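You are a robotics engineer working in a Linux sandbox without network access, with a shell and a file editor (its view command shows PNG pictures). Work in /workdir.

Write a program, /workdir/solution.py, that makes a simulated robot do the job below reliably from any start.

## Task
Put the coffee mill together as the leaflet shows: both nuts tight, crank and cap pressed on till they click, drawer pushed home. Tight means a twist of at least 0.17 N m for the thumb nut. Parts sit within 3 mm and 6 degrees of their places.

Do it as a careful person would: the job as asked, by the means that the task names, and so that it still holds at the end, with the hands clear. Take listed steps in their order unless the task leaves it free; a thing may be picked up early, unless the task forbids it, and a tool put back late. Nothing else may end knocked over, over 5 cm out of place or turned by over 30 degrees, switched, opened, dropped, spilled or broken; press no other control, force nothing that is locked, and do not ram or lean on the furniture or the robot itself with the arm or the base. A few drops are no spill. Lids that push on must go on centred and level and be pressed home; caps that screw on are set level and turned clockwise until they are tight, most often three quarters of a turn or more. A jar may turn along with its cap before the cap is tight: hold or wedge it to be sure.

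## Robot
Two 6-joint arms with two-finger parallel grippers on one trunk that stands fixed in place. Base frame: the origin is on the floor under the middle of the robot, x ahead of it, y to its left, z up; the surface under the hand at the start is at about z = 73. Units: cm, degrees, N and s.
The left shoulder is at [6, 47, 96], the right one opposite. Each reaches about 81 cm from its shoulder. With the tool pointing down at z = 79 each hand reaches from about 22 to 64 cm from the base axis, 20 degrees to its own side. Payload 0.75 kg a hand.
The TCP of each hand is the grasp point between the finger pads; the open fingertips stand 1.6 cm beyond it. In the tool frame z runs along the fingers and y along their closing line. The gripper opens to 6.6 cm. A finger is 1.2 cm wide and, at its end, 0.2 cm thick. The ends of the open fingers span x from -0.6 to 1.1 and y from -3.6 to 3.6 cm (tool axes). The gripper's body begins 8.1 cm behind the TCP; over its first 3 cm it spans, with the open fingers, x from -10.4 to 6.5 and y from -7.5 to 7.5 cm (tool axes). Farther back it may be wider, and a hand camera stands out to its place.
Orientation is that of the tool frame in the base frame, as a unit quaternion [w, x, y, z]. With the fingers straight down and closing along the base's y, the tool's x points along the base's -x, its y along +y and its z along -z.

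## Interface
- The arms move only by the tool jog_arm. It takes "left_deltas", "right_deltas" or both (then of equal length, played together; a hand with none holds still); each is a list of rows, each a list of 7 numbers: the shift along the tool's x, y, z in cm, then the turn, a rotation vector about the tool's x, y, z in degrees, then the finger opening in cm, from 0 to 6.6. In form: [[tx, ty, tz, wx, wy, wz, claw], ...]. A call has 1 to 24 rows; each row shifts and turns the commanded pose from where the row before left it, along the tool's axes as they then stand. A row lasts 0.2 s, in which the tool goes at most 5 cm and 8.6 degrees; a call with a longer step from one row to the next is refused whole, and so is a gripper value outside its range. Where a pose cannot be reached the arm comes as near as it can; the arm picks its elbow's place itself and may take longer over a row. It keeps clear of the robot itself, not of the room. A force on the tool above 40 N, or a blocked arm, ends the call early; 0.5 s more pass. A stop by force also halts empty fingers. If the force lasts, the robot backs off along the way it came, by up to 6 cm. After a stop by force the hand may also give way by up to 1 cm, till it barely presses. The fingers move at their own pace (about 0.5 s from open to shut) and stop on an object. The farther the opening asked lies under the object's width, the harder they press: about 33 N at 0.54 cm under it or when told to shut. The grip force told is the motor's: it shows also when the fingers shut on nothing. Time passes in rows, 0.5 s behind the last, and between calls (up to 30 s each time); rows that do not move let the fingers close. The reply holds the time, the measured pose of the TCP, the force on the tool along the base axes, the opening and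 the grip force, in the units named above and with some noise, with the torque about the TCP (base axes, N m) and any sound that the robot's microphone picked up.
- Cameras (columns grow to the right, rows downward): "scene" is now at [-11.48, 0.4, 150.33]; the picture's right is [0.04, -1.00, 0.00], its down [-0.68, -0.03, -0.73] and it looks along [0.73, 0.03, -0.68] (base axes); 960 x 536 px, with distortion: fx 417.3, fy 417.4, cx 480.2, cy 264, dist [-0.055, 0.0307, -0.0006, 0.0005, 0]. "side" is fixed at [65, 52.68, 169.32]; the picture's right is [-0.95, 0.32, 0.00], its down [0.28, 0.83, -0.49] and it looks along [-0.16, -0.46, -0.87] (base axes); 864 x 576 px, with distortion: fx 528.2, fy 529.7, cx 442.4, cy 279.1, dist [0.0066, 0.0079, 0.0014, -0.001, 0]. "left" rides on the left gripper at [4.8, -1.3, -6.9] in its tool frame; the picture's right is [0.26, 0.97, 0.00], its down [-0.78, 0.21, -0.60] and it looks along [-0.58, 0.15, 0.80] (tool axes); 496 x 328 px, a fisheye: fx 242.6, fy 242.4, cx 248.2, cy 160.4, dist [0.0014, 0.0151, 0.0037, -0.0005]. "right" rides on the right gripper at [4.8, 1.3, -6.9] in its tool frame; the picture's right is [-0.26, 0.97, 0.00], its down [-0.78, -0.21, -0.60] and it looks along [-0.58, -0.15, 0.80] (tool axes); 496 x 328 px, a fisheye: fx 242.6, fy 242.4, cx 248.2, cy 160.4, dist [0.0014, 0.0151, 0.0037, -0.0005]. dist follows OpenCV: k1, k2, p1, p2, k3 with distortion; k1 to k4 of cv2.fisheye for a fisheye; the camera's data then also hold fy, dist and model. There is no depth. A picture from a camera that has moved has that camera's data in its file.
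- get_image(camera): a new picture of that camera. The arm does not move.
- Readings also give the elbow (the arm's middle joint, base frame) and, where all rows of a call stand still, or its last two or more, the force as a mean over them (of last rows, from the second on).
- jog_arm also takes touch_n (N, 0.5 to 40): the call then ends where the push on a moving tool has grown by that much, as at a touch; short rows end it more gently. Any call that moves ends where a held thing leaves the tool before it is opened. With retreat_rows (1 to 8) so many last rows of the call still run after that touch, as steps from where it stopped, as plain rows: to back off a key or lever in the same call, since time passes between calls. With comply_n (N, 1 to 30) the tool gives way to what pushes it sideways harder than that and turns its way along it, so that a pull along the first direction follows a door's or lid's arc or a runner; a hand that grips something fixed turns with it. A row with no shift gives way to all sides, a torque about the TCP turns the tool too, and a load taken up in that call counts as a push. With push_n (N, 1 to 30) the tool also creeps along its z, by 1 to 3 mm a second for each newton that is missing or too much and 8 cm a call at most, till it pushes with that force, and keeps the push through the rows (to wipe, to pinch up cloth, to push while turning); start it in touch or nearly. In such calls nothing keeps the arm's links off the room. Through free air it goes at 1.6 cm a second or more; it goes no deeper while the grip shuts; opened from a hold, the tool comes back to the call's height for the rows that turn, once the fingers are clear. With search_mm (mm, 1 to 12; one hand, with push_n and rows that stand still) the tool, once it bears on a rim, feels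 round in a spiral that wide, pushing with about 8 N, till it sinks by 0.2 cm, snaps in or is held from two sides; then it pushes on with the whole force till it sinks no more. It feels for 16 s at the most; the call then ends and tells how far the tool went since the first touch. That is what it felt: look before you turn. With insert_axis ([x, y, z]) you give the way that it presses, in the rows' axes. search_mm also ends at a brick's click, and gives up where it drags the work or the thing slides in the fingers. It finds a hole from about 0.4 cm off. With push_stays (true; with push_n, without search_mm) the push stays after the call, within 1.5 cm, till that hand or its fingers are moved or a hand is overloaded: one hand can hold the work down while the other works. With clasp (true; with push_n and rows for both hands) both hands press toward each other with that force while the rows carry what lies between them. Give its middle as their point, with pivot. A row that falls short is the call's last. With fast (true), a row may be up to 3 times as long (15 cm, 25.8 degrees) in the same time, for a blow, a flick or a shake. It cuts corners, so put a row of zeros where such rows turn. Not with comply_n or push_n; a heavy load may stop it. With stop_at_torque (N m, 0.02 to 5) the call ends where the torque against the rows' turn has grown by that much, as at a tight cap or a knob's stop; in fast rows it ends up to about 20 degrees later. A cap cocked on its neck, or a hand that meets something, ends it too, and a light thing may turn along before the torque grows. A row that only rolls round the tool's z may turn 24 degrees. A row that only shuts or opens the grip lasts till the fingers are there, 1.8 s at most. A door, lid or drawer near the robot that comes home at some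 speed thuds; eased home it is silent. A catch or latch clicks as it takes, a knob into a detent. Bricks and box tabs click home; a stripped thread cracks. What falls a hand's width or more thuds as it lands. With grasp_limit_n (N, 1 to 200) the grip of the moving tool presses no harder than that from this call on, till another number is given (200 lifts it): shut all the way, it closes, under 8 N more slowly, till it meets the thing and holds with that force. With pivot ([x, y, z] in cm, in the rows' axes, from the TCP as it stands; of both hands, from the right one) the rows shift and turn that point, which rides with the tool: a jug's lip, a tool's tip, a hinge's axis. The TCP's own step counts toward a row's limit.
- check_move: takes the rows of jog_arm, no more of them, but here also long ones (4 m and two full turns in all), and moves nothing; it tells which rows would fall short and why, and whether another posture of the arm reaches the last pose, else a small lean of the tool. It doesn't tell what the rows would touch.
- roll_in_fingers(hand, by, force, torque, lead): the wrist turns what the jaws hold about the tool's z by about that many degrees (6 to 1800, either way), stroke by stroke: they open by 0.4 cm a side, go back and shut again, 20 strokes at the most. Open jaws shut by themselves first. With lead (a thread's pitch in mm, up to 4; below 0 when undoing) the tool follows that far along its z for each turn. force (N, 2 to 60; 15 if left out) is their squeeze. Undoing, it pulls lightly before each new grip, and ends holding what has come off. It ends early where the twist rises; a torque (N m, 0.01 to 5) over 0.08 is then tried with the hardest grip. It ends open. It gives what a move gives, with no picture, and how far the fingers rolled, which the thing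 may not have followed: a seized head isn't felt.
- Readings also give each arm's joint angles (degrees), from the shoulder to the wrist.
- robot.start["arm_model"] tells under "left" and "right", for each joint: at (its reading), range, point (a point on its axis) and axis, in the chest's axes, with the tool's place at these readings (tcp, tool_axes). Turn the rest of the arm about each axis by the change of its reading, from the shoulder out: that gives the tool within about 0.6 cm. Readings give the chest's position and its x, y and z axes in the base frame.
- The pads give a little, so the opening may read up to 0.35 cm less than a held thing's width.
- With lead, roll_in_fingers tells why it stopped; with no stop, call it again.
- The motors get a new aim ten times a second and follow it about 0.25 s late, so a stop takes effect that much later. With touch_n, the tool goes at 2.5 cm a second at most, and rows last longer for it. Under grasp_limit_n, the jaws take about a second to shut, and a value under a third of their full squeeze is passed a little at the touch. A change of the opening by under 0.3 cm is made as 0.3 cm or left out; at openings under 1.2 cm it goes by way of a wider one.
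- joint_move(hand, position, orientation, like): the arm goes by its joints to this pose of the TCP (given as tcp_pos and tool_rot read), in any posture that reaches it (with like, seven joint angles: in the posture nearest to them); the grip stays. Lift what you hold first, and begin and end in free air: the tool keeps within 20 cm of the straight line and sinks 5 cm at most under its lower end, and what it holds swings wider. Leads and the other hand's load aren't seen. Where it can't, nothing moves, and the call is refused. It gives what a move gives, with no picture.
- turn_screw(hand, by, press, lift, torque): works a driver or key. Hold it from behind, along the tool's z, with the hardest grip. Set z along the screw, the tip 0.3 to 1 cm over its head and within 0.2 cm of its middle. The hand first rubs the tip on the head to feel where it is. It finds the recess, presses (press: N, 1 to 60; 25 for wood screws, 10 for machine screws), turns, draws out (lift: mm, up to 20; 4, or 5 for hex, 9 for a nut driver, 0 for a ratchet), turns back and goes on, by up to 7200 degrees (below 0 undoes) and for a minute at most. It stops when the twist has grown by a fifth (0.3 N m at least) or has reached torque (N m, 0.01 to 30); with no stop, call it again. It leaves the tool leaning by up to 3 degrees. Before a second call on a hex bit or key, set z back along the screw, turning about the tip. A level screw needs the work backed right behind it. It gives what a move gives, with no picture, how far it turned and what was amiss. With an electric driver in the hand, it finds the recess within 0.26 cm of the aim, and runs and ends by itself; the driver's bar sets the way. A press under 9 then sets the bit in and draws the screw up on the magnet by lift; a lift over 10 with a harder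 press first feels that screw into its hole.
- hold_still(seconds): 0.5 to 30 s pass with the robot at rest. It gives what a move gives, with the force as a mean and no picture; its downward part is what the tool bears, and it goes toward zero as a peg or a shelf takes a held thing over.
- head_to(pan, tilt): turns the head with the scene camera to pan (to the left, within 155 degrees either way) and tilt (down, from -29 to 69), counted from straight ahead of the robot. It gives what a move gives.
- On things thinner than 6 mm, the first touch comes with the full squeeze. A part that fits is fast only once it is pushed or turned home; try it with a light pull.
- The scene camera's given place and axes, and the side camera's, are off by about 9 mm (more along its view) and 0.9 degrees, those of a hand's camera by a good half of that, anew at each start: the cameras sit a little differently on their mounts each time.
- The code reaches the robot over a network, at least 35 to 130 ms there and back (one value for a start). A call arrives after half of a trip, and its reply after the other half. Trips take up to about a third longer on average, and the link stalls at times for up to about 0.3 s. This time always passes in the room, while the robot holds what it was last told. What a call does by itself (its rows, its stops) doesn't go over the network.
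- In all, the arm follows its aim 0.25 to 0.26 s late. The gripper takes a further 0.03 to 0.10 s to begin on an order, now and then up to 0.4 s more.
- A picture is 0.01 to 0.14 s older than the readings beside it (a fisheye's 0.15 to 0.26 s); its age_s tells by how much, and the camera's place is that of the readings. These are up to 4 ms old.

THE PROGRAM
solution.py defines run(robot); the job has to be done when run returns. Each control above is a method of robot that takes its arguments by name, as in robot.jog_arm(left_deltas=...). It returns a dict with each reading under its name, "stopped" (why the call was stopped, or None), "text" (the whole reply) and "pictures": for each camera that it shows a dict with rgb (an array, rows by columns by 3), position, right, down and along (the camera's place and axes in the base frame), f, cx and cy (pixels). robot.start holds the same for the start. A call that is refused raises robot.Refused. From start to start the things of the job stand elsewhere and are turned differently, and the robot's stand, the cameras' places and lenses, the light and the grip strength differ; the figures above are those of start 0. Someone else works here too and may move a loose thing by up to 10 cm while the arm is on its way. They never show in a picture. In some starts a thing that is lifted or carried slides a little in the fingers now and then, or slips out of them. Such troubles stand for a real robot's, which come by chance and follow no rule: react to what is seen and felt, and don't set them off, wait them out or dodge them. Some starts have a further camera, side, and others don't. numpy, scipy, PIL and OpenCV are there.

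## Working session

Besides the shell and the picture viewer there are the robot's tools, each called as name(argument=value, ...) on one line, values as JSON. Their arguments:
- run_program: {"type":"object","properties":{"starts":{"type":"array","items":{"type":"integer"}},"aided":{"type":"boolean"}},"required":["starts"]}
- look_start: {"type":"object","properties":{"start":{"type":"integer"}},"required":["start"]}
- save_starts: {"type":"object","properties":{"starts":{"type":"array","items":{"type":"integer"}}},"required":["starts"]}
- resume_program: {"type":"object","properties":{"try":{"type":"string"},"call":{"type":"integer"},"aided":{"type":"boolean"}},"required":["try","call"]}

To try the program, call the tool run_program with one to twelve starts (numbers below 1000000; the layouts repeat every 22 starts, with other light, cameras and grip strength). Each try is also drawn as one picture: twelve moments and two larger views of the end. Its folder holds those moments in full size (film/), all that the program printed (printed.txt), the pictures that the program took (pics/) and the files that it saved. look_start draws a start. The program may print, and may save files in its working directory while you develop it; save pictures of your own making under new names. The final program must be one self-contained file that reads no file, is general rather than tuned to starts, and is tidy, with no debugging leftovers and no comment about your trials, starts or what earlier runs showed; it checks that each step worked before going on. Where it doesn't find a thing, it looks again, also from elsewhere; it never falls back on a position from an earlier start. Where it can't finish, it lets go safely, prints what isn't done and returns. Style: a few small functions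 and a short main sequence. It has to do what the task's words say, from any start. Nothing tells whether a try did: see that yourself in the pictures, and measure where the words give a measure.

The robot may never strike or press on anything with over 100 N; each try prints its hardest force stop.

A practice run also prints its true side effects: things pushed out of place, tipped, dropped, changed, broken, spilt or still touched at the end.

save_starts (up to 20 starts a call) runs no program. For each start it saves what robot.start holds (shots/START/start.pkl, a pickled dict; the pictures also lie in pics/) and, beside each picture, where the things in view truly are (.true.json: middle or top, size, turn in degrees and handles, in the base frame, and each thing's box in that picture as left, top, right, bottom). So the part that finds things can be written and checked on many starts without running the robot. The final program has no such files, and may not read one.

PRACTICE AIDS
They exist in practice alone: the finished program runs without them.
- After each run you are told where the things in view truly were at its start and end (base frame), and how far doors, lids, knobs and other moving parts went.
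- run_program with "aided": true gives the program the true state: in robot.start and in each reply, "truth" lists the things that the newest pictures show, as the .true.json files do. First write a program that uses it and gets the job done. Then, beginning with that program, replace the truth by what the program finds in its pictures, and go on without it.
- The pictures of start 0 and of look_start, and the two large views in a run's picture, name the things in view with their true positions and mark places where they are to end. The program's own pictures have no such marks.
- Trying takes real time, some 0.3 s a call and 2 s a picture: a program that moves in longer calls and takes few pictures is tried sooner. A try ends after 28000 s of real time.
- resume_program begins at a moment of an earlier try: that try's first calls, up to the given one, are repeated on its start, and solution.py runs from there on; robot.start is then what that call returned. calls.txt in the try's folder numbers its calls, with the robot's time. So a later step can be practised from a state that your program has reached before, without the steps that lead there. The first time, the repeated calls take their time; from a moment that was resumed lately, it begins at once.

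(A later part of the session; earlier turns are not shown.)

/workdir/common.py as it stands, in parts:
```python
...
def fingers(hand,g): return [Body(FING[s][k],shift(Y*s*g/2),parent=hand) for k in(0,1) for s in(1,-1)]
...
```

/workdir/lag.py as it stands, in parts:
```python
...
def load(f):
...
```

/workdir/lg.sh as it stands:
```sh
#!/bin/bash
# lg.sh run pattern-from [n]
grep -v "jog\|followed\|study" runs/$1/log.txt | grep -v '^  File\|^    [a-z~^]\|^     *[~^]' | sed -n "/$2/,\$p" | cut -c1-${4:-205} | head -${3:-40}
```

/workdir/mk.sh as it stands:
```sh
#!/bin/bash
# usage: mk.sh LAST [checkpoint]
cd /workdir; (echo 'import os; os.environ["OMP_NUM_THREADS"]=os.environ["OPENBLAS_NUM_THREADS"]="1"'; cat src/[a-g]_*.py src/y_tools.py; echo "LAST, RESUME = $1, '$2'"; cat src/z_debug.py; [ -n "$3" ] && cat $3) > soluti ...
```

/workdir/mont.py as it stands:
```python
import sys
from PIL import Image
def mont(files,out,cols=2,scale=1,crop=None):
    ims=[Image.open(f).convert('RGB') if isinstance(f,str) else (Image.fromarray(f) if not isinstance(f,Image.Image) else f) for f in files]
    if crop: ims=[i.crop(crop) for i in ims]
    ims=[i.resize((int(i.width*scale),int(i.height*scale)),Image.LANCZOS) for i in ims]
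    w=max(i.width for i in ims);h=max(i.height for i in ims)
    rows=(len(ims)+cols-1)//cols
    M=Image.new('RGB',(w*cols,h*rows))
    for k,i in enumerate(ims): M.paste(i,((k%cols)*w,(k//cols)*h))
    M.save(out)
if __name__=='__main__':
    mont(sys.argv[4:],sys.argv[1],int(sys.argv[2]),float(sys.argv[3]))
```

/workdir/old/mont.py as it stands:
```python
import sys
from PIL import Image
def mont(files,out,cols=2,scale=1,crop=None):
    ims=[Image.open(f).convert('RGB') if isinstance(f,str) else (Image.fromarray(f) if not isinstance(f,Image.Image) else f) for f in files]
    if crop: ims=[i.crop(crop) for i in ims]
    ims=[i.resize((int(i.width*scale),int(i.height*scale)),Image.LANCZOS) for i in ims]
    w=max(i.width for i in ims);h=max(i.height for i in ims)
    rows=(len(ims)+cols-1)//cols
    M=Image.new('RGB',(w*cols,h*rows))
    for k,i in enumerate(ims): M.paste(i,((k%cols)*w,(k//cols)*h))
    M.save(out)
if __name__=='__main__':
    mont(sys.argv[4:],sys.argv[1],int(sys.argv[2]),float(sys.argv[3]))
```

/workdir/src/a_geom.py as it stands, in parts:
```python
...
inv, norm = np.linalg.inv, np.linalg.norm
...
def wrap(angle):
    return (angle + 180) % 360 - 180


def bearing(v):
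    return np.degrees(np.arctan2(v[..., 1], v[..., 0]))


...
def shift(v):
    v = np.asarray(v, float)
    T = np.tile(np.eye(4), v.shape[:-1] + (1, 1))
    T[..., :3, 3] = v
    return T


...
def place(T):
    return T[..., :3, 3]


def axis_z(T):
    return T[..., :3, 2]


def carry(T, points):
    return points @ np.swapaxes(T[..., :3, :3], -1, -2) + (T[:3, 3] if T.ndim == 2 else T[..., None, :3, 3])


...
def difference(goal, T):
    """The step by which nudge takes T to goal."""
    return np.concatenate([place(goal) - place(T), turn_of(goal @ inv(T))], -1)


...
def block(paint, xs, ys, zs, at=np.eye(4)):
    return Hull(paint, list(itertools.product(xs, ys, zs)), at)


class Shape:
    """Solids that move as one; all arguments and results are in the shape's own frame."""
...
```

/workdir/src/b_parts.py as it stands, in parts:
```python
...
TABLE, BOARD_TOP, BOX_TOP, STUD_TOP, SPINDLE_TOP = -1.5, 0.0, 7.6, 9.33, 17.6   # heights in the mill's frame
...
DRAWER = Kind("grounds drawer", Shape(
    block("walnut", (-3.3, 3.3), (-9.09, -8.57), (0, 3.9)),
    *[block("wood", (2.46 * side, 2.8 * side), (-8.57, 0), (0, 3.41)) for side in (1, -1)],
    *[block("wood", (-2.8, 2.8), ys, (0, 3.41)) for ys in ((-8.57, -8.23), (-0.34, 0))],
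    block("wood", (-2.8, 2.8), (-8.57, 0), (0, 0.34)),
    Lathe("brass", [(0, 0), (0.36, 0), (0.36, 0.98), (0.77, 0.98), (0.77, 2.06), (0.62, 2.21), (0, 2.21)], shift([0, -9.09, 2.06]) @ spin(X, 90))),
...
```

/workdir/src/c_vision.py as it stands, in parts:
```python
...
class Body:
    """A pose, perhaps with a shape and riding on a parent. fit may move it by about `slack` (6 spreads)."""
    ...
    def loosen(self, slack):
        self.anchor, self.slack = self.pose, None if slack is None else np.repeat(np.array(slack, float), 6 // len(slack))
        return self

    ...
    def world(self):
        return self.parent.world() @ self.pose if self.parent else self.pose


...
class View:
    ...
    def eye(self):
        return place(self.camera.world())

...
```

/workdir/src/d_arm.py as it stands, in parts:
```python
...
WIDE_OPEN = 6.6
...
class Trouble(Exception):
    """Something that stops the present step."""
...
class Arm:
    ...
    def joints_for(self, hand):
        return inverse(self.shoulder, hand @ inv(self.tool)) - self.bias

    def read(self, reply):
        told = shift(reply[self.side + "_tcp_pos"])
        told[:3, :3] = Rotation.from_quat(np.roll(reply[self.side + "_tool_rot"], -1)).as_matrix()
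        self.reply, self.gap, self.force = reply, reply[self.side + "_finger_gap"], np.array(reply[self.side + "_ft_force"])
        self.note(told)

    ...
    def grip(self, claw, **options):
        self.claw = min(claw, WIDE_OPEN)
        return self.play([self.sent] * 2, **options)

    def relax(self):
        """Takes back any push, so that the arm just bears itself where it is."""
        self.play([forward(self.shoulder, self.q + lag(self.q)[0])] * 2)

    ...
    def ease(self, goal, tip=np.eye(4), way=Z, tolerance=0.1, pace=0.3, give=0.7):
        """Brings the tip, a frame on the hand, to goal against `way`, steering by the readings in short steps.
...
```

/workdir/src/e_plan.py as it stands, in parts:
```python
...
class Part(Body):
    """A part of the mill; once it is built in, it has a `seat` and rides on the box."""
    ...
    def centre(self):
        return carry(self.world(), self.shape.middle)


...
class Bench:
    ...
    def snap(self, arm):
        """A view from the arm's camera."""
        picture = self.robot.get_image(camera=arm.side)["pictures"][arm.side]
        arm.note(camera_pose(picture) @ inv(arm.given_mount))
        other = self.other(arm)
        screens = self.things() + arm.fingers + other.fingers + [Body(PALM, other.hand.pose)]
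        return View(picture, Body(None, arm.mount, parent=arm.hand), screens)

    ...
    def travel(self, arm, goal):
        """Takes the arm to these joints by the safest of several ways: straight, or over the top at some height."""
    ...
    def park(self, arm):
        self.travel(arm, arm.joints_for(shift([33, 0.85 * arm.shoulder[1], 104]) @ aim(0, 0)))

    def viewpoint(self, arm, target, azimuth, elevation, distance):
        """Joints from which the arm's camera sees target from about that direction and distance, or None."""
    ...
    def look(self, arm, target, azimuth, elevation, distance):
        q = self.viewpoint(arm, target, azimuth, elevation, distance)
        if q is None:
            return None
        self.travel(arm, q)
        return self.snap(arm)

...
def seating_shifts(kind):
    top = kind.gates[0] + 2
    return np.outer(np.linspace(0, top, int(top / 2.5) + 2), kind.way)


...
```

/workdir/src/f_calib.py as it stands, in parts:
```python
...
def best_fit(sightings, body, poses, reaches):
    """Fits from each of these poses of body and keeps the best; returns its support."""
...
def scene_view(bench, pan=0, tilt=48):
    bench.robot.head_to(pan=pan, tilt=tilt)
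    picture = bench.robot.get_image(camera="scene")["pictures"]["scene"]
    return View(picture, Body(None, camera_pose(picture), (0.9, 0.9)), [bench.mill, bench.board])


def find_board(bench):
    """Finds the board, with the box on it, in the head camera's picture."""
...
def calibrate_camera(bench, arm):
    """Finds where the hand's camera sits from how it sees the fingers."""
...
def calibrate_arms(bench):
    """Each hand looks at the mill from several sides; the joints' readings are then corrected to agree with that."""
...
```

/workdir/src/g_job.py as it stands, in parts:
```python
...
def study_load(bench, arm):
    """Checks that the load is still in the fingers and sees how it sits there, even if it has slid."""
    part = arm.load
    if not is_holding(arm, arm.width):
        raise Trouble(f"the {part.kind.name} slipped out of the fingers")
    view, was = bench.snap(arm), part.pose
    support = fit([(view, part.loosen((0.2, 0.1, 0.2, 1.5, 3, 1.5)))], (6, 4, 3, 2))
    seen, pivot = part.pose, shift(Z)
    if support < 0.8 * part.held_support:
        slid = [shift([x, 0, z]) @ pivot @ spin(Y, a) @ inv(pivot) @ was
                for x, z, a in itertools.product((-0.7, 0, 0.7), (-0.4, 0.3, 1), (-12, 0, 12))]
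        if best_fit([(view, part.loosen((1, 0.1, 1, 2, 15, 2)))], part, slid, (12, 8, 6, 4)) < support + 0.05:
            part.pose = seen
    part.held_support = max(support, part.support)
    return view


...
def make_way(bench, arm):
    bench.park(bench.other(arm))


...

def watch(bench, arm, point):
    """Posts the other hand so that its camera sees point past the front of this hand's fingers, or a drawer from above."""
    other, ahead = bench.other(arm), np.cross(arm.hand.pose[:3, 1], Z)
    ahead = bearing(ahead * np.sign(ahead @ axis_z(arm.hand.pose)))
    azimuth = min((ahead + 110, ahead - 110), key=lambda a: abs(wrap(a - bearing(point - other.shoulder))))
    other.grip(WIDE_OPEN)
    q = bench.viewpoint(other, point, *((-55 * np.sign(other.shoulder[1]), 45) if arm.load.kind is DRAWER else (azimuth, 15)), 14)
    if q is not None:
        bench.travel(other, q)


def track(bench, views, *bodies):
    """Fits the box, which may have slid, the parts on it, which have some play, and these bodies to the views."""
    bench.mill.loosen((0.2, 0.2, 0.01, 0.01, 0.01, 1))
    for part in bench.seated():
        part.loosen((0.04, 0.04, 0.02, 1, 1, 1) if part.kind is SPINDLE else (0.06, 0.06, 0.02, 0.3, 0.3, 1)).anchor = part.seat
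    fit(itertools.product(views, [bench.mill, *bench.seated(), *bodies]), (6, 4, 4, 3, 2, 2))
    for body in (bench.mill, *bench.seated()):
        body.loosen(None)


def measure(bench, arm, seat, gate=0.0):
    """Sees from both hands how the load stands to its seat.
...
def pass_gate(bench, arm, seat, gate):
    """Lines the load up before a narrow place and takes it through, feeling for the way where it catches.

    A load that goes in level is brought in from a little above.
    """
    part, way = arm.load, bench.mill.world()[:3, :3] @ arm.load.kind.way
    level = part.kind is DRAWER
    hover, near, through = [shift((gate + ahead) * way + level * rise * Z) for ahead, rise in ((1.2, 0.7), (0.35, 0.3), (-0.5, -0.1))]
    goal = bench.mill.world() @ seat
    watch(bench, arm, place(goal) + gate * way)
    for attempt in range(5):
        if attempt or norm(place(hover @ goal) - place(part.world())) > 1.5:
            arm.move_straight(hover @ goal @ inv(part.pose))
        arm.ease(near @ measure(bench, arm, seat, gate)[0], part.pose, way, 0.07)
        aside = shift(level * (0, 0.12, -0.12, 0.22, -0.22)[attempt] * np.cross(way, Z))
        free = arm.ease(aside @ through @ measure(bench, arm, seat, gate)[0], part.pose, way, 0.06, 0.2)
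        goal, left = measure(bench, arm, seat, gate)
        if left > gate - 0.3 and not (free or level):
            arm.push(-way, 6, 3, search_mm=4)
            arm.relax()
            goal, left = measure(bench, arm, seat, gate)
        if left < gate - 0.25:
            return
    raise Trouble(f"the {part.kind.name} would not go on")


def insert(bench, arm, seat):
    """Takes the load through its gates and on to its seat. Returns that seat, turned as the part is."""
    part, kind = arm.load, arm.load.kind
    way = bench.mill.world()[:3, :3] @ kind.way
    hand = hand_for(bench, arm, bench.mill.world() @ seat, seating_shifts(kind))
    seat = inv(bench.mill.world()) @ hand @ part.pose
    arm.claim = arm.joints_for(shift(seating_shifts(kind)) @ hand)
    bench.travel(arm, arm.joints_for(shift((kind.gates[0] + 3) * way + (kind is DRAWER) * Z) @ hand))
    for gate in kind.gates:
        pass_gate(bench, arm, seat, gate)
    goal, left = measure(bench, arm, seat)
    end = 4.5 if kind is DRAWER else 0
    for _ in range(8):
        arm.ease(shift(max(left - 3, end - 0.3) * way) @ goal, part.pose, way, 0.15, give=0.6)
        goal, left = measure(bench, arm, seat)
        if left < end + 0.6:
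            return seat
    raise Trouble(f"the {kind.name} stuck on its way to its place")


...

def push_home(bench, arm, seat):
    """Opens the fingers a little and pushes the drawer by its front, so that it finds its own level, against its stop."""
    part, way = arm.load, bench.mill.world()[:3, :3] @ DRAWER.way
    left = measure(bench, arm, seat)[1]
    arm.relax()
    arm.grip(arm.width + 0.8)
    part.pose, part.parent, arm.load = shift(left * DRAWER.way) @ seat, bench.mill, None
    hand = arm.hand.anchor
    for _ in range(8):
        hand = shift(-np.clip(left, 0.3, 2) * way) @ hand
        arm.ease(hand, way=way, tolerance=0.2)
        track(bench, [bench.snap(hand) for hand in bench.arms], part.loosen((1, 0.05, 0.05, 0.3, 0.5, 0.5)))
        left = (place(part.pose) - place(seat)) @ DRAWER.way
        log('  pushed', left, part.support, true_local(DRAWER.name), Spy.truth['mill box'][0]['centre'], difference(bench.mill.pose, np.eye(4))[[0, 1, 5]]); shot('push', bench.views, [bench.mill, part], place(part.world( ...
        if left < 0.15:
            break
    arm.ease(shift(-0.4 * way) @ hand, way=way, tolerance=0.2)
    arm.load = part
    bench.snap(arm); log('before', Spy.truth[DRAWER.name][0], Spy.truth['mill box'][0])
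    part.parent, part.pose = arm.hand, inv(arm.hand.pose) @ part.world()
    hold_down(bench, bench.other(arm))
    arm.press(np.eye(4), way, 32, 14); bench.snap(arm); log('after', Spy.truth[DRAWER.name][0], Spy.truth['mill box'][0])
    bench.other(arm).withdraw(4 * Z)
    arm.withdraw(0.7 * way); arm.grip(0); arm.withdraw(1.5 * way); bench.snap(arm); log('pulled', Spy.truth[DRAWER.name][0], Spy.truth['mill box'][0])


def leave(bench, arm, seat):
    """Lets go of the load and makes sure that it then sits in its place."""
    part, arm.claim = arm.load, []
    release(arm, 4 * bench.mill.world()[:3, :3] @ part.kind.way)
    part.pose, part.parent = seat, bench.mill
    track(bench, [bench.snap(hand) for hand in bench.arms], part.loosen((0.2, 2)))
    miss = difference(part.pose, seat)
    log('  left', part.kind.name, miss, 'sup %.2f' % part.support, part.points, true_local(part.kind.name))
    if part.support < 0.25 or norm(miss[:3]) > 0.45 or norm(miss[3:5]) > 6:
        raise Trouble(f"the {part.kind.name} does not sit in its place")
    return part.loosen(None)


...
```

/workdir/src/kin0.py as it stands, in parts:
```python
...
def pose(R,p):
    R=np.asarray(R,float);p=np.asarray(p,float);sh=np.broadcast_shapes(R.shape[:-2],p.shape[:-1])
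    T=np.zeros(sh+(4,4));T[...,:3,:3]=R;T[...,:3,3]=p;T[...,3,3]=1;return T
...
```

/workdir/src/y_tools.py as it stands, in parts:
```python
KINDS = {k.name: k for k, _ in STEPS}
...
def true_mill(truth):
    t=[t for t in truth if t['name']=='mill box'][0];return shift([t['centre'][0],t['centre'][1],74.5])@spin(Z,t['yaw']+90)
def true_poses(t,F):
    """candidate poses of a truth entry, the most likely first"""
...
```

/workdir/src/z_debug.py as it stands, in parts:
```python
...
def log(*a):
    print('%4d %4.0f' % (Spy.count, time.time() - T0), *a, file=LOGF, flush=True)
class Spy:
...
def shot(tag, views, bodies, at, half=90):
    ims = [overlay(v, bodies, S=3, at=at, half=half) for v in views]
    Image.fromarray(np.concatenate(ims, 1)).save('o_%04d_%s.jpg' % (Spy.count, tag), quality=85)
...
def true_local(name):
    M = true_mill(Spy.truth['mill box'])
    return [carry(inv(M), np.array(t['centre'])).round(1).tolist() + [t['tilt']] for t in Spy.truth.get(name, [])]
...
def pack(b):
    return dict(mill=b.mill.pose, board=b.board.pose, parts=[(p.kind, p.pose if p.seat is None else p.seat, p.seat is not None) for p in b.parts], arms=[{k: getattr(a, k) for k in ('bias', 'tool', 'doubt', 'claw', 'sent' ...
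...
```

View /tmp/m.jpg

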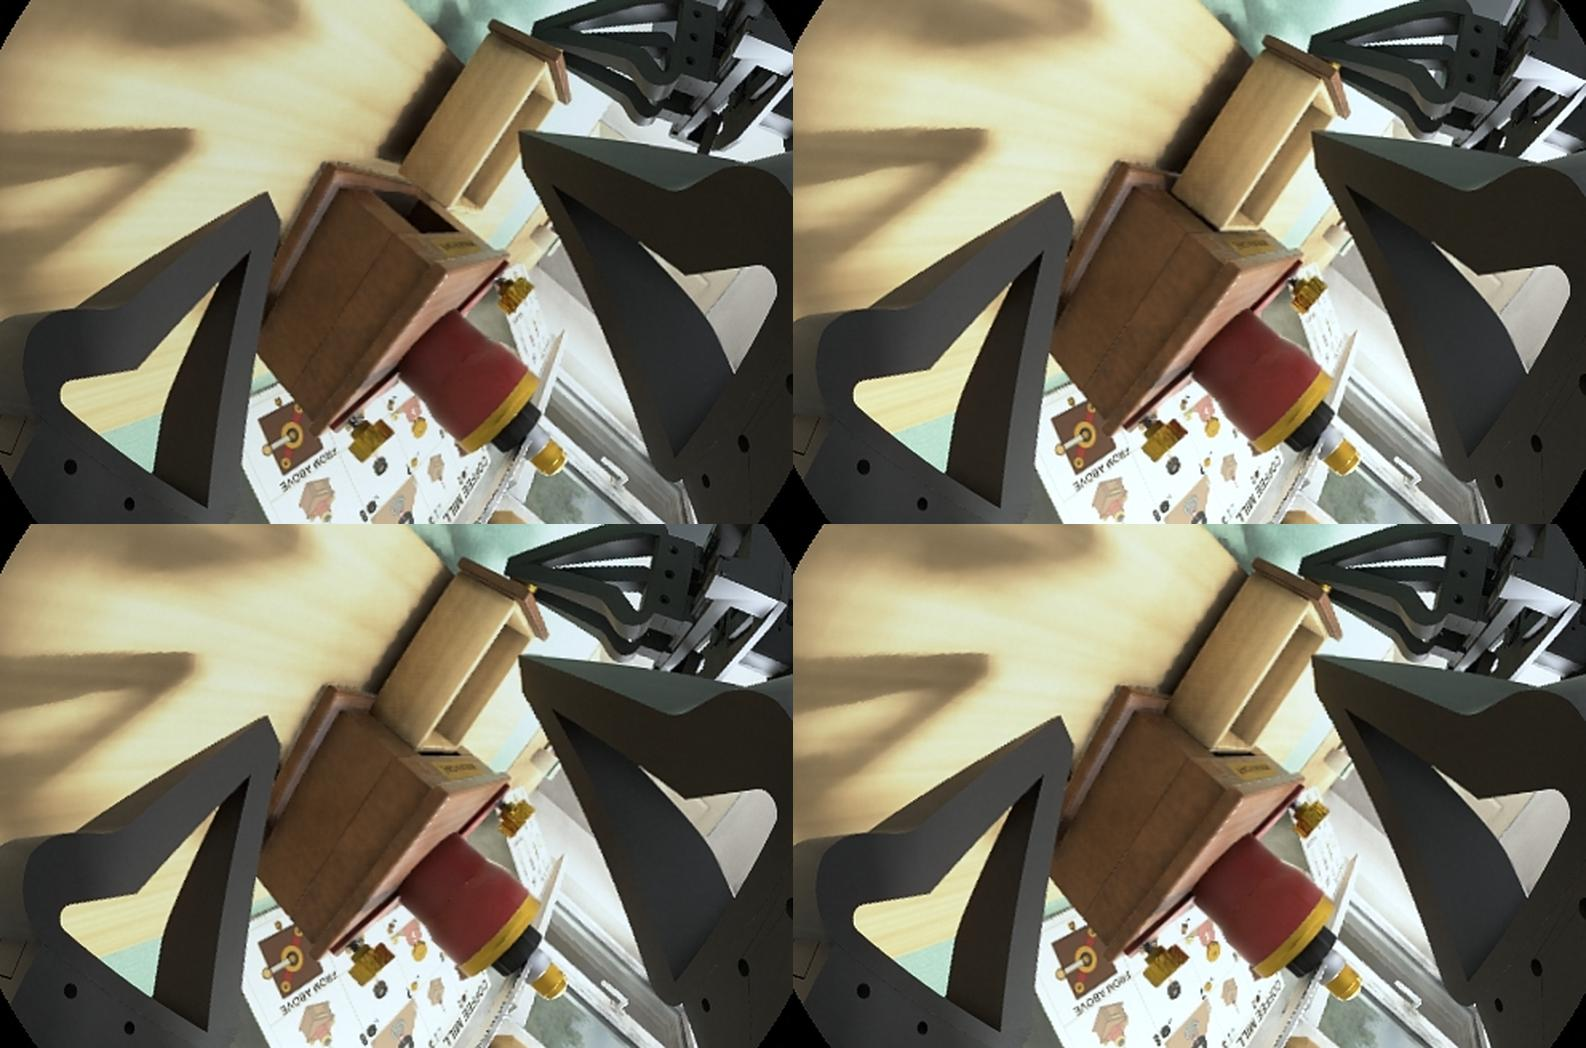

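```bash
cd /workdir; python3 - <<'E'
p='src/g_job.py';s=open(p).read()
s=s.replace('''    arm.claim = arm.joints_for(shift(seating_shifts(kind)) @ hand)
''','')
s=s.replace("    part, arm.claim = arm.load, []\n","    part = arm.load\n")
a=s.index('def watch');b=s.index('def track')
s=s[:a]+'''def watch(bench, arm, point, goal):
    """Posts the other hand, clear of the load's way to goal, so that its camera sees point past this hand's fingers."""
    other, ahead = bench.other(arm), np.cross(arm.hand.pose[:3, 1], Z)
    ahead, toward = bearing(ahead * np.sign(ahead @ axis_z(arm.hand.pose))), bearing(point - other.shoulder)
    sight = (toward, 45) if arm.load.kind is DRAWER else (min((ahead + 110, ahead - 110), key=lambda a: abs(wrap(a - toward))), 15)
    arm.claim = arm.joints_for(shift(np.outer([0.3, 0.6, 1], place(goal) - place(arm.load.world()))) @ arm.hand.anchor)
    other.grip(WIDE_OPEN)
    q = bench.viewpoint(other, point, *sight, 14)
    arm.claim = []
    if q is None:
        bench.park(other)
    else:
        bench.travel(other, q)


'''+s[b:]
s=s.replace("watch(bench, arm, place(goal) + gate * way)","watch(bench, arm, place(goal) + gate * way, shift(max(gate - 3.2, 0) * way) @ goal)")
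s=s.replace("(0, 0.12, -0.12, 0.22, -0.22)","(0, 0.15, -0.15, 0.3, -0.3)")
s=s.replace('''    left = measure(bench, arm, seat)[1]
    arm.relax()''','''    goal, left = measure(bench, arm, seat)
    watch(bench, arm, place(goal) + 9 * way, shift(-way) @ goal)
    arm.relax()''')
open(p,'w').write(s)
E
./mk.sh 10 /workdir/runs/028_start2/ck_9.pkl
```

```text
1510 solution.py
```

resume_program(try="028_start2", call=678, aided=true)

```text
start 2: the program ran to its end; ended at 1052 s after 154 calls; force stops 0; side effects: mill drawer is still touched; picture: runs/033_start2/film.png
truly, at the start (base frame, cm): burr spindle middle [66.4, 23.8, 79.5], turned 142.0 degrees; burr ring middle [52.8, 24.7, 75.3], turned 73.0 degrees; bean hopper middle [54.5, -14.5, 77.2], turned 0.0 degrees; hopper lid middle [67.0, -23.7, 75.4], turned 80.0 degrees; setting collar middle [42.4, -12.7, 75.1], turned -35.0 degrees; grounds drawer middle [39.8, 4.0, 76.1], turned -26.0 degrees; thumb nut middle [53.2, -27.4, 75.3], turned -16.0 degrees; thumb nut middle [62.3, -29.7, 75.3], turned -167.0 degrees; mill crank middle [55.3, 38.6, 74.6], turned -14.0 degrees; spindle cap middle [49.6, -9.0, 75.4], turned -130.0 degrees; mill box middle [55.5, 0.5, 79.1], turned -90.0 degrees; coffee mill board middle [54.5, 0.5, 73.7], turned -90.0 degrees
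truly, at the end (base frame, cm): bean hopper middle [58.1, 0.6, 84.8], turned -48.0 degrees; hopper lid middle [58.1, 0.5, 87.7], turned 95.0 degrees; setting collar middle [58.1, 0.4, 89.2], turned -2.0 degrees; grounds drawer middle [55.5, 0.8, 77.6], turned -92.0 degrees; thumb nut middle [54.0, 5.2, 83.9], turned -71.0 degrees; thumb nut middle [62.4, -4.0, 83.9], turned -171.0 degrees; mill crank middle [58.2, -3.4, 91.5], turned -89.0 degrees; spindle cap middle [58.1, 0.3, 92.1], turned -72.0 degrees; coffee mill board middle [54.5, 0.5, 73.7], turned -90.0 degrees; mill box middle [58.2, 0.6, 79.1], turned -92.0 degrees; coffee mill leaflet middle [81.7, 18.9, 86.3], turned -87.0 degrees

  File "solution.py", line 791, in travel
    raise Trouble(f"no free way for the {arm.side} arm")
<run_path>.Trouble: no free way for the right arm
```

```bash
cd /workdir; ./lg.sh 033_start2 "CHECKPOINT 9 " 80 330; grep '!!' runs/033_start2/log.txt
```

```text
 678    0 CHECKPOINT 9 call 678
 684    7   locate grounds drawer sup 0.59 [42.57  9.63 75.21] tilt 15.2@-179 yaw -25.5 err [ 0.12  0.12 -0.08] true tilt 15 [array([ 0.01,  0.04,  0.07, -0.01,  0.03,  0.06]), array([-0.01, -0.04, -0.06, -0.01,  0.02, -0.09])]
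 684    7 > pick left grounds drawer tilt 28 az 37 ^ depth 0.90
 695   12   eased True 5 [ 0.02  0.14 -0.91] left [-0.03  0.03 -0.05  0.08 -0.12  0.02]
 698   14 > insert 
 701   18 > pass_gate 8.57
 706   24   measure grounds drawer off [-10.17  -0.09   0.37  -0.24   0.28  -0.39] sup 0.55 box 0.49 lean [0. 0.] mill [ 0.29 -0.18 -0.09] true [-12.8, 0.0, 3.5, 1] est [-12.84   0.08   3.37]
 711   27   eased True 5 [ 1.25  0.02 -0.09] left [ 0.04  0.01 -0.01 -0.17  0.07  0.05]
 713   28   measure grounds drawer off [-8.98 -0.15  0.22  0.06 -0.19 -0.07] sup 0.56 box 0.51 lean [0. 0.] mill [ 0.31 -0.24 -0.19] true [-11.6, -0.2, 3.4, 0] est [-11.67  -0.05   3.17]
 718   32   eased False 5 [ 0.91  0.09 -0.34] left [ 0.45  0.3   0.07  0.13 -0.24 -0.21]
 720   34   measure grounds drawer off [-8.47 -0.58  0.04  0.13 -0.51  0.18] sup 0.49 box 0.51 lean [0. 0.] mill [ 0.27 -0.2  -0.14] true [-11.3, -0.5, 3.0, 0] est [-11.18  -0.5    2.93]
 723   37   measure grounds drawer off [-10.01  -0.02   0.33  -0.04   0.11   0.05] sup 0.54 box 0.49 lean [0. 0.] mill [ 0.32 -0.23 -0.16] true [-12.7, 0.0, 3.5, 0] est [-12.68   0.09   3.3 ]
 731   41   eased True 8 [ 1.09 -0.05 -0.04] left [-0.12  0.07 -0.    0.1   0.08 -0.13]
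 733   42   measure grounds drawer off [-8.87 -0.25  0.21 -0.27 -0.18  0.09] sup 0.57 box 0.50 lean [0. 0.] mill [ 0.32 -0.25 -0.18] true [-11.5, -0.3, 3.3, 0] est [-11.56  -0.15   3.15]
 738   46   eased True 5 [ 0.8   0.34 -0.33] left [ 0.02 -0.05 -0.01 -0.06  0.01 -0.13]
 740   47   measure grounds drawer off [-8.14 -0.06 -0.02 -0.02 -0.35 -0.01] sup 0.51 box 0.49 lean [0. 0.] mill [ 0.31 -0.23 -0.15] true [-10.8, 0.0, 3.0, 0] est [-10.84   0.04   2.89]
 742   49   measure grounds drawer off [-8.14  0.   -0.04 -0.04 -0.01  0.11] sup 0.52 box 0.48 lean [0. 0.] mill [ 0.32 -0.24 -0.22] true [-10.8, 0.0, 3.0, 0] est [-10.82   0.06   2.88]
 753   59   eased True 11 [ 3.   -0.04  0.03] left [-0.09 -0.05 -0.04 -0.14 -0.11 -0.23]
 755   61   measure grounds drawer off [-5.24 -0.17  0.13  0.08 -0.56  0.29] sup 0.55 box 0.49 lean [0. 0.] mill [ 0.39 -0.2  -0.2 ] true [-7.8, -0.1, 3.0, 0] est [-7.94 -0.14  2.99]
 759   64   eased True 4 [ 1.04  0.13 -0.13] left [ 0.05  0.02  0.   -0.06 -0.01  0.04]
 761   66   measure grounds drawer off [-4.29 -0.17  0.07 -0.08 -0.52 -0.08] sup 0.55 box 0.50 lean [0. 0.] mill [ 0.4  -0.2  -0.16] true [-6.9, -0.1, 2.9, 0] est [-6.98 -0.12  2.93]
 763   68   measure grounds drawer off [-4.28 -0.16  0.08 -0.03 -0.59 -0.04] sup 0.56 box 0.50 lean [0. 0.] mill [ 0.39 -0.2  -0.17] true [-6.9, -0.1, 2.9, 0] est [-6.98 -0.11  2.93]
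 776   89   eased True 8 [2.   0.02 0.  ] left [ 0.05  0.04 -0.01  0.06  0.19  0.06]
 778   90   pushed 4.3006494558542 0.2586254976903867 [[-5.8, -0.1, 2.9, 0]] [55.7, 0.4, 79.1] [ 0.43 -0.29  0.17]
 786   98   eased True 8 [2.13 0.18 0.06] left [ 0.05 -0.03  0.06 -0.01  0.04  0.25]
 788  100   pushed 4.148711488595491 0.10500463571077476 [[-3.8, -0.1, 2.9, 0]] [55.7, 0.4, 79.1] [ 0.41 -0.24  0.14]
 794  106   eased False 6 [2.11 0.11 0.09] left [ 1.    0.32  0.16 -0.06 -0.44  0.1 ]
 796  108   pushed 4.200337741001487 0.16151409299683156 [[-2.8, -0.1, 2.9, 0]] [55.7, 0.4, 79.1] [ 0.44 -0.3  -0.1 ]
 799  110   eased False 3 [3.08 0.46 0.19] left [ 3.01  0.22  0.19 -0.27 -0.56  0.76]
 801  111   pushed 4.24923460897277 0.17483767684614526 [[-2.8, -0.1, 3.0, 0]] [55.7, 0.4, 79.1] [ 0.46 -0.31 -0.2 ]
 804  114   eased False 3 [5.07 0.36 0.21] left [ 4.98  0.38 -0.17  0.12 -0.23  0.47]
 806  116   pushed 4.358956514478301 0.16889752062876812 [[-2.8, -0.1, 3.0, 0]] [55.7, 0.4, 79.1] [ 0.5  -0.31 -0.12]
 809  118   eased False 3 [ 7.07  0.54 -0.11] left [ 6.87  0.16 -0.01 -0.41 -0.44  0.17]
 811  120   pushed 4.182595885021206 0.18643367103560185 [[-2.7, -0.1, 3.0, 0]] [55.8, 0.4, 79.1] [ 0.49 -0.26  0.03]
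 817  126   eased False 6 [8.89 0.29 0.02] left [ 7.88  0.13  0.39  0.07 -0.46  0.29]
 819  128   pushed 4.105990174382314 0.15658389332784742 [[-2.7, -0.1, 3.0, 0]] [56.7, 0.4, 79.1] [ 0.5  -0.28  0.09]
 825  135   eased False 6 [9.95 0.26 0.47] left [ 8.55 -0.6   0.34  0.65  0.1  -0.2 ]
 827  136   pushed 4.086516768835092 0.14973505097121595 [[-2.8, -0.0, 3.1, 1]] [58.1, 0.5, 79.1] [ 0.48 -0.2  -0.18]
 830  140   eased False 3 [ 9.04 -0.49  0.38] left [ 8.87 -0.77 -0.44  0.47 -0.01 -0.55]
 831  140 before {'name': 'grounds drawer', 'centre': [55.5, 0.8, 77.6], 'size': [6.6, 11.3, 3.9], 'yaw': -92.0, 'tilt': 1, 'foot_top_z': [75.6, 79.6]} {'name': 'mill box', 'centre': [58.2, 0.6, 79.1], 'size': [12.8, 12.8, 9.3], 'yaw': -92.0, 'tilt': 0, 'foot_top_z': [74.5, 83.8]}
 831  140 > hold_down 
 831  141 hold cost 3.983999799261627
 832  143 Traceback (most recent call last):
<run_path>.Trouble: no free way for the right arm
```

```bash
cd /workdir; grep "jog" runs/033_start2/log.txt | sed -n '/^ 77[0-9]/,$p' | cut -c1-110 | awk 'NR%2==1' | head -30;  python3 mont.py /tmp/m.jpg 2 1.2 $(ls runs/033_start2/pics/*right.png | tail -9 | sed -n '1p;3p') $(ls runs/033_start2/pics/*left.png | tail -10 | sed -n '1p;3p')
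```

```text
 770   83    jog l 1 claw 2.34  pos [43.75, 0.07, 78.04] F [-9.3, 13.7, 2.9] M [-0.05, -0.09, -0.08] gap 2.37 
 772   84    jog l 1 claw 2.34  pos [44.22, 0.02, 77.88] F [-10.8, 14.0, 2.8] M [-0.19, -0.14, -0.05] gap 2.37
 774   87    jog l 1 claw 2.34  pos [44.74, 0.07, 77.91] F [-9.8, 15.3, 2.5] M [-0.24, -0.1, -0.03] gap 2.37 0
 776   89    jog l 1 claw 2.34  pos [45.1, 0.02, 77.9] F [-7.2, 9.3, 2.3] M [0.01, -0.07, -0.01] gap 2.37 0.1 
 780   92    jog l 1 claw 2.34  pos [45.73, 0.15, 77.85] F [-11.3, 15.1, 1.2] M [-0.14, -0.13, -0.08] gap 2.37
 782   94    jog l 1 claw 2.34  pos [46.35, 0.12, 77.89] F [-11.8, 16.3, 2.6] M [-0.14, -0.14, -0.04] gap 2.37
 784   96    jog l 1 claw 2.34  pos [46.87, -0.02, 77.91] F [-11.3, 16.0, 2.0] M [-0.18, -0.13, -0.06] gap 2.3
 786   98    jog l 1 claw 2.34  pos [47.1, 0.13, 77.82] F [-11.7, 15.2, 1.6] M [-0.11, -0.19, -0.12] gap 2.37 
 790  102    jog l 1 claw 2.34  pos [47.78, 0.1, 77.97] F [-11.4, 15.9, 3.0] M [-0.03, 0.06, 0.0] gap 2.37 0.1
 792  104    jog l 1 claw 2.34  pos [48.12, -0.04, 78.02] F [-14.5, 16.5, 1.4] M [-0.12, -0.18, -0.03] gap 2.3
 794  106    jog l 1 claw 2.34  pos [48.15, -0.18, 77.71] F [-16.6, 17.5, 2.8] M [-0.21, 0.0, -0.02] gap 2.37 
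 798  109    jog l 1 claw 2.34  pos [48.17, -0.13, 77.57] F [6.9, -15.4, -4.4] M [0.21, 0.15, 0.12] gap 2.37 0
 802  113    jog l 1 claw 2.34  pos [48.15, -0.03, 77.71] F [10.9, -22.5, -4.8] M [0.09, 0.31, 0.16] gap 2.37 
 804  114    jog l 1 claw 2.34  pos [48.17, -0.21, 78.05] F [-21.7, 17.7, 2.1] M [-0.16, 0.03, 0.03] gap 2.37 
 808  118    jog l 1 claw 2.34  pos [48.2, 0.07, 77.57] F [-16.9, 9.4, 1.6] M [-0.27, 0.1, 0.01] gap 2.37 0.1 
 812  122    jog l 1 claw 2.34  pos [48.56, 0.2, 77.91] F [-12.9, 3.8, 3.0] M [0.21, 0.24, 0.11] gap 2.37 0.0 
 814  124    jog l 1 claw 2.34  pos [49.07, 0.2, 77.79] F [-6.8, -2.8, 1.6] M [0.18, 0.25, 0.01] gap 2.37 0.0 
 816  126    jog l 1 claw 2.34  pos [49.24, 0.02, 77.69] F [-4.0, -8.6, 2.1] M [0.29, 0.15, 0.07] gap 2.37 0.1
 820  129    jog l 1 claw 2.34  pos [49.69, 0.64, 77.46] F [-14.0, 5.1, -0.6] M [-0.28, 0.11, -0.07] gap 2.37 
 822  132    jog l 1 claw 2.34  pos [50.41, 0.79, 78.27] F [-3.0, -7.5, 2.3] M [0.25, 0.17, -0.07] gap 2.34 0.
 824  134    jog l 1 claw 2.34  pos [50.58, 0.39, 77.47] F [2.9, -12.0, -1.4] M [0.11, 0.26, -0.03] gap 2.37 0
 828  137    jog l 1 claw 2.34  pos [50.59, 1.07, 77.64] F [-10.8, 8.3, -5.8] M [0.01, -0.17, -0.05] gap 2.4 0
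 830  140    jog l 1 claw 2.34  pos [50.7, 0.99, 78.33] F [-16.7, 14.4, 3.3] M [-0.02, -0.04, -0.09] gap 2.37 
```

View /tmp/m.jpg

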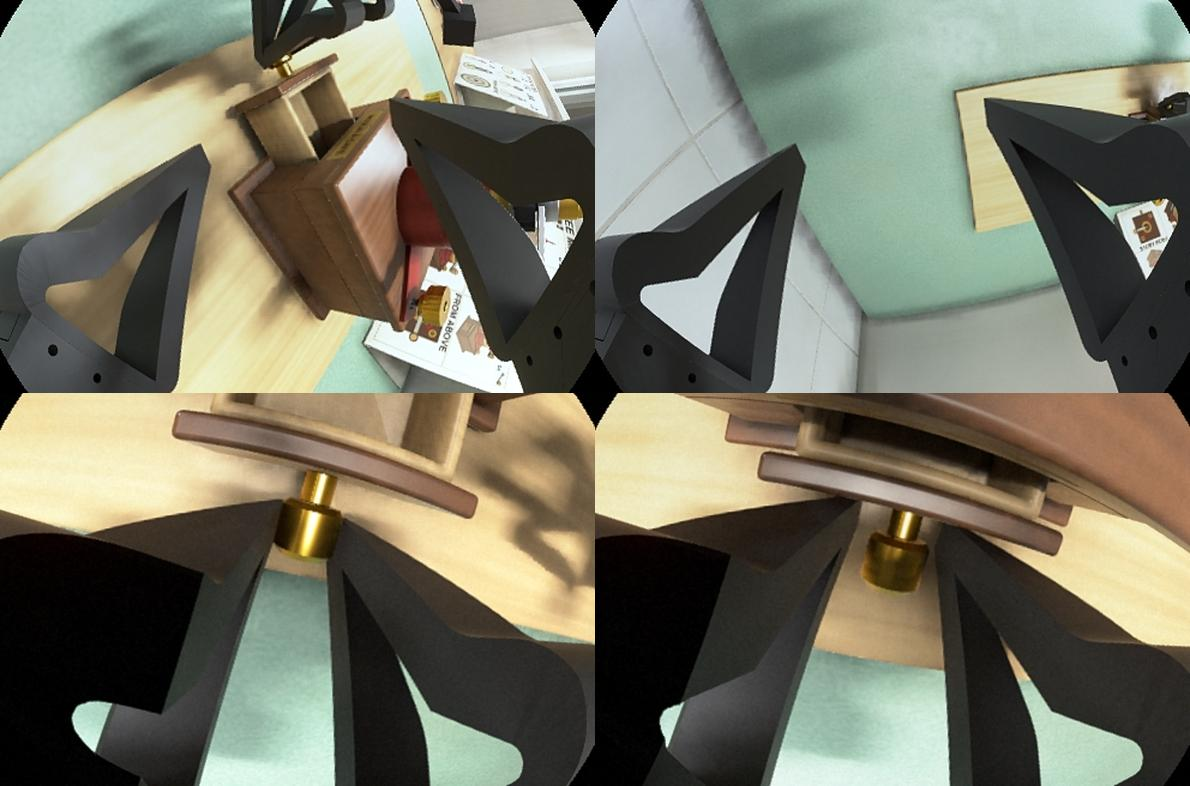

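```bash
cd /workdir; python3 - <<'E'
p='src/g_job.py';s=open(p).read()
a=s.index('def push_home');b=s.index('def leave')
s=s[:a]+'''def push_home(bench, arm, seat):
    """Opens the fingers a little and pushes the drawer by its front, so that it finds its own level, against its stop."""
    part, way = arm.load, bench.mill.world()[:3, :3] @ DRAWER.way
    left, slack = measure(bench, arm, seat)[1], 1.2
    bench.park(bench.other(arm))
    let_go(arm, 0.8)
    part.parent = bench.mill
    for _ in range(4):
        arm.ease(shift(-(left + slack + 0.4) * way) @ arm.hand.anchor, way=way, tolerance=0.2, give=0.6)
        view, part.pose = bench.snap(arm), seat
        track(bench, [view])
        poses = shift(np.outer(np.arange(0, left + 0.4, 0.4), DRAWER.way)) @ seat
        best_fit([(view, part.loosen((3, 0.1, 0.1, 0.3, 0.5, 0.5)))], part, poses, (6, 4, 3))
        left, slack = (place(part.pose) - place(seat)) @ DRAWER.way, 0
        log('  pushed', left, part.support, true_local(DRAWER.name), Spy.truth['mill box'][0]['centre'], difference(bench.mill.pose, np.eye(4))[[0, 1, 5]]); shot('push', [view], [bench.mill, part], place(part.world()) + 9 * way)
        if left < 0.2:
            return
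    raise Trouble("the drawer would not go home")


'''+s[b:]
open(p,'w').write(s)
E
cat > x7.py <<'E'

def keep(store, tag, view, bench, **k):
    if view is None: return
    arm = None if view.camera.parent is None else [a for a in bench.arms if a.side == view.side][0]
    p = dict(view.picture); ok, buf = cv2.imencode('.png', p['rgb']); p['rgb'] = buf.tobytes()
    store.append(dict(tag=tag, picture=p, side=getattr(view, 'side', None), told=getattr(view, 'told', None), camera=view.camera.world(), truth=Spy.last, **k))
_snap2 = Bench.snap
def snap2(self, arm):
    v = _snap2(self, arm); o = self.other(arm); v.side = arm.side; v.told = (arm.told, arm.gap, o.told, o.gap)
    if self.auto: keep(self.store, 'calib', v, self)
    return v
Bench.snap = snap2
def run(robot):
    robot = Spy(robot); bench = Bench(robot); bench.store = S = []; bench.auto = False
    try:
        for arm in bench.arms: bench.park(arm)
        find_board(bench); Spy.F = true_mill(Spy.truth['mill box'])
        for arm in bench.arms: calibrate_camera(bench, arm); arm.grip(WIDE_OPEN)
        bench.auto = True; calibrate_arms(bench); bench.auto = False
        keep(S, 'scene', scene_view(bench), bench)
        bench.furniture.append(Body(Shape(block("", (-24, 18), (-48, 48), (TABLE, 11))), np.eye(4), parent=bench.board))
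        for arm in bench.arms:
            side = np.sign(arm.shoulder[1])
            for point, az, el, d in (((-12, 32, 0), 40, 70, 34), ((6, 34, 0), 10, 65, 34), ((8, 10, 0), 70, 65, 32), ((-14, 8, 0), 50, 70, 34)):
                keep(S, 'over', bench.look(arm, carry(bench.board.pose, np.multiply(point, [1, side, 1])), -side * az, el, d), bench)
            bench.park(arm)
        D = bench.board.pose @ inv(Spy.F)
        parts = [Part(KINDS[n], D @ true_poses(t, Spy.F)[0]) for n, ts in Spy.truth.items() if n in KINDS for t in ts]
        for tag in ('mid', 'close'):
            for part in sorted(parts, key=lambda p: p.centre()[1]):
                arm = min(bench.arms, key=lambda a: norm(a.shoulder - part.centre())); make_way(bench, arm)
                c = part.centre() + bench.random.normal(0, 0.5, 3); az = bearing(c - arm.shoulder)
                for d, e in ((-45, 60), (45, 50)):
                    keep(S, tag, bench.look(arm, c, az + d, e, 20 if tag == 'mid' else 11 + part.shape.radius), bench, target=part.centre(), name=part.kind.name)
            if tag == 'mid': bench.furniture.pop(); bench.parts = parts
    except Exception:
        log(traceback.format_exc()); print(traceback.format_exc()[-150:])
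    pickle.dump(dict(views=S, bench=pack(Bench(robot)) | dict(board=bench.board.pose, arms=[{k: getattr(a, k) for k in ('bias', 'tool', 'doubt', 'given_mount', 'mount')} for a in bench.arms]), F=Spy.F, truth=Spy.truth), open('data.pkl', 'wb'))
E
./mk.sh 10 "" x7.py
```

```text
1541 solution.py
```

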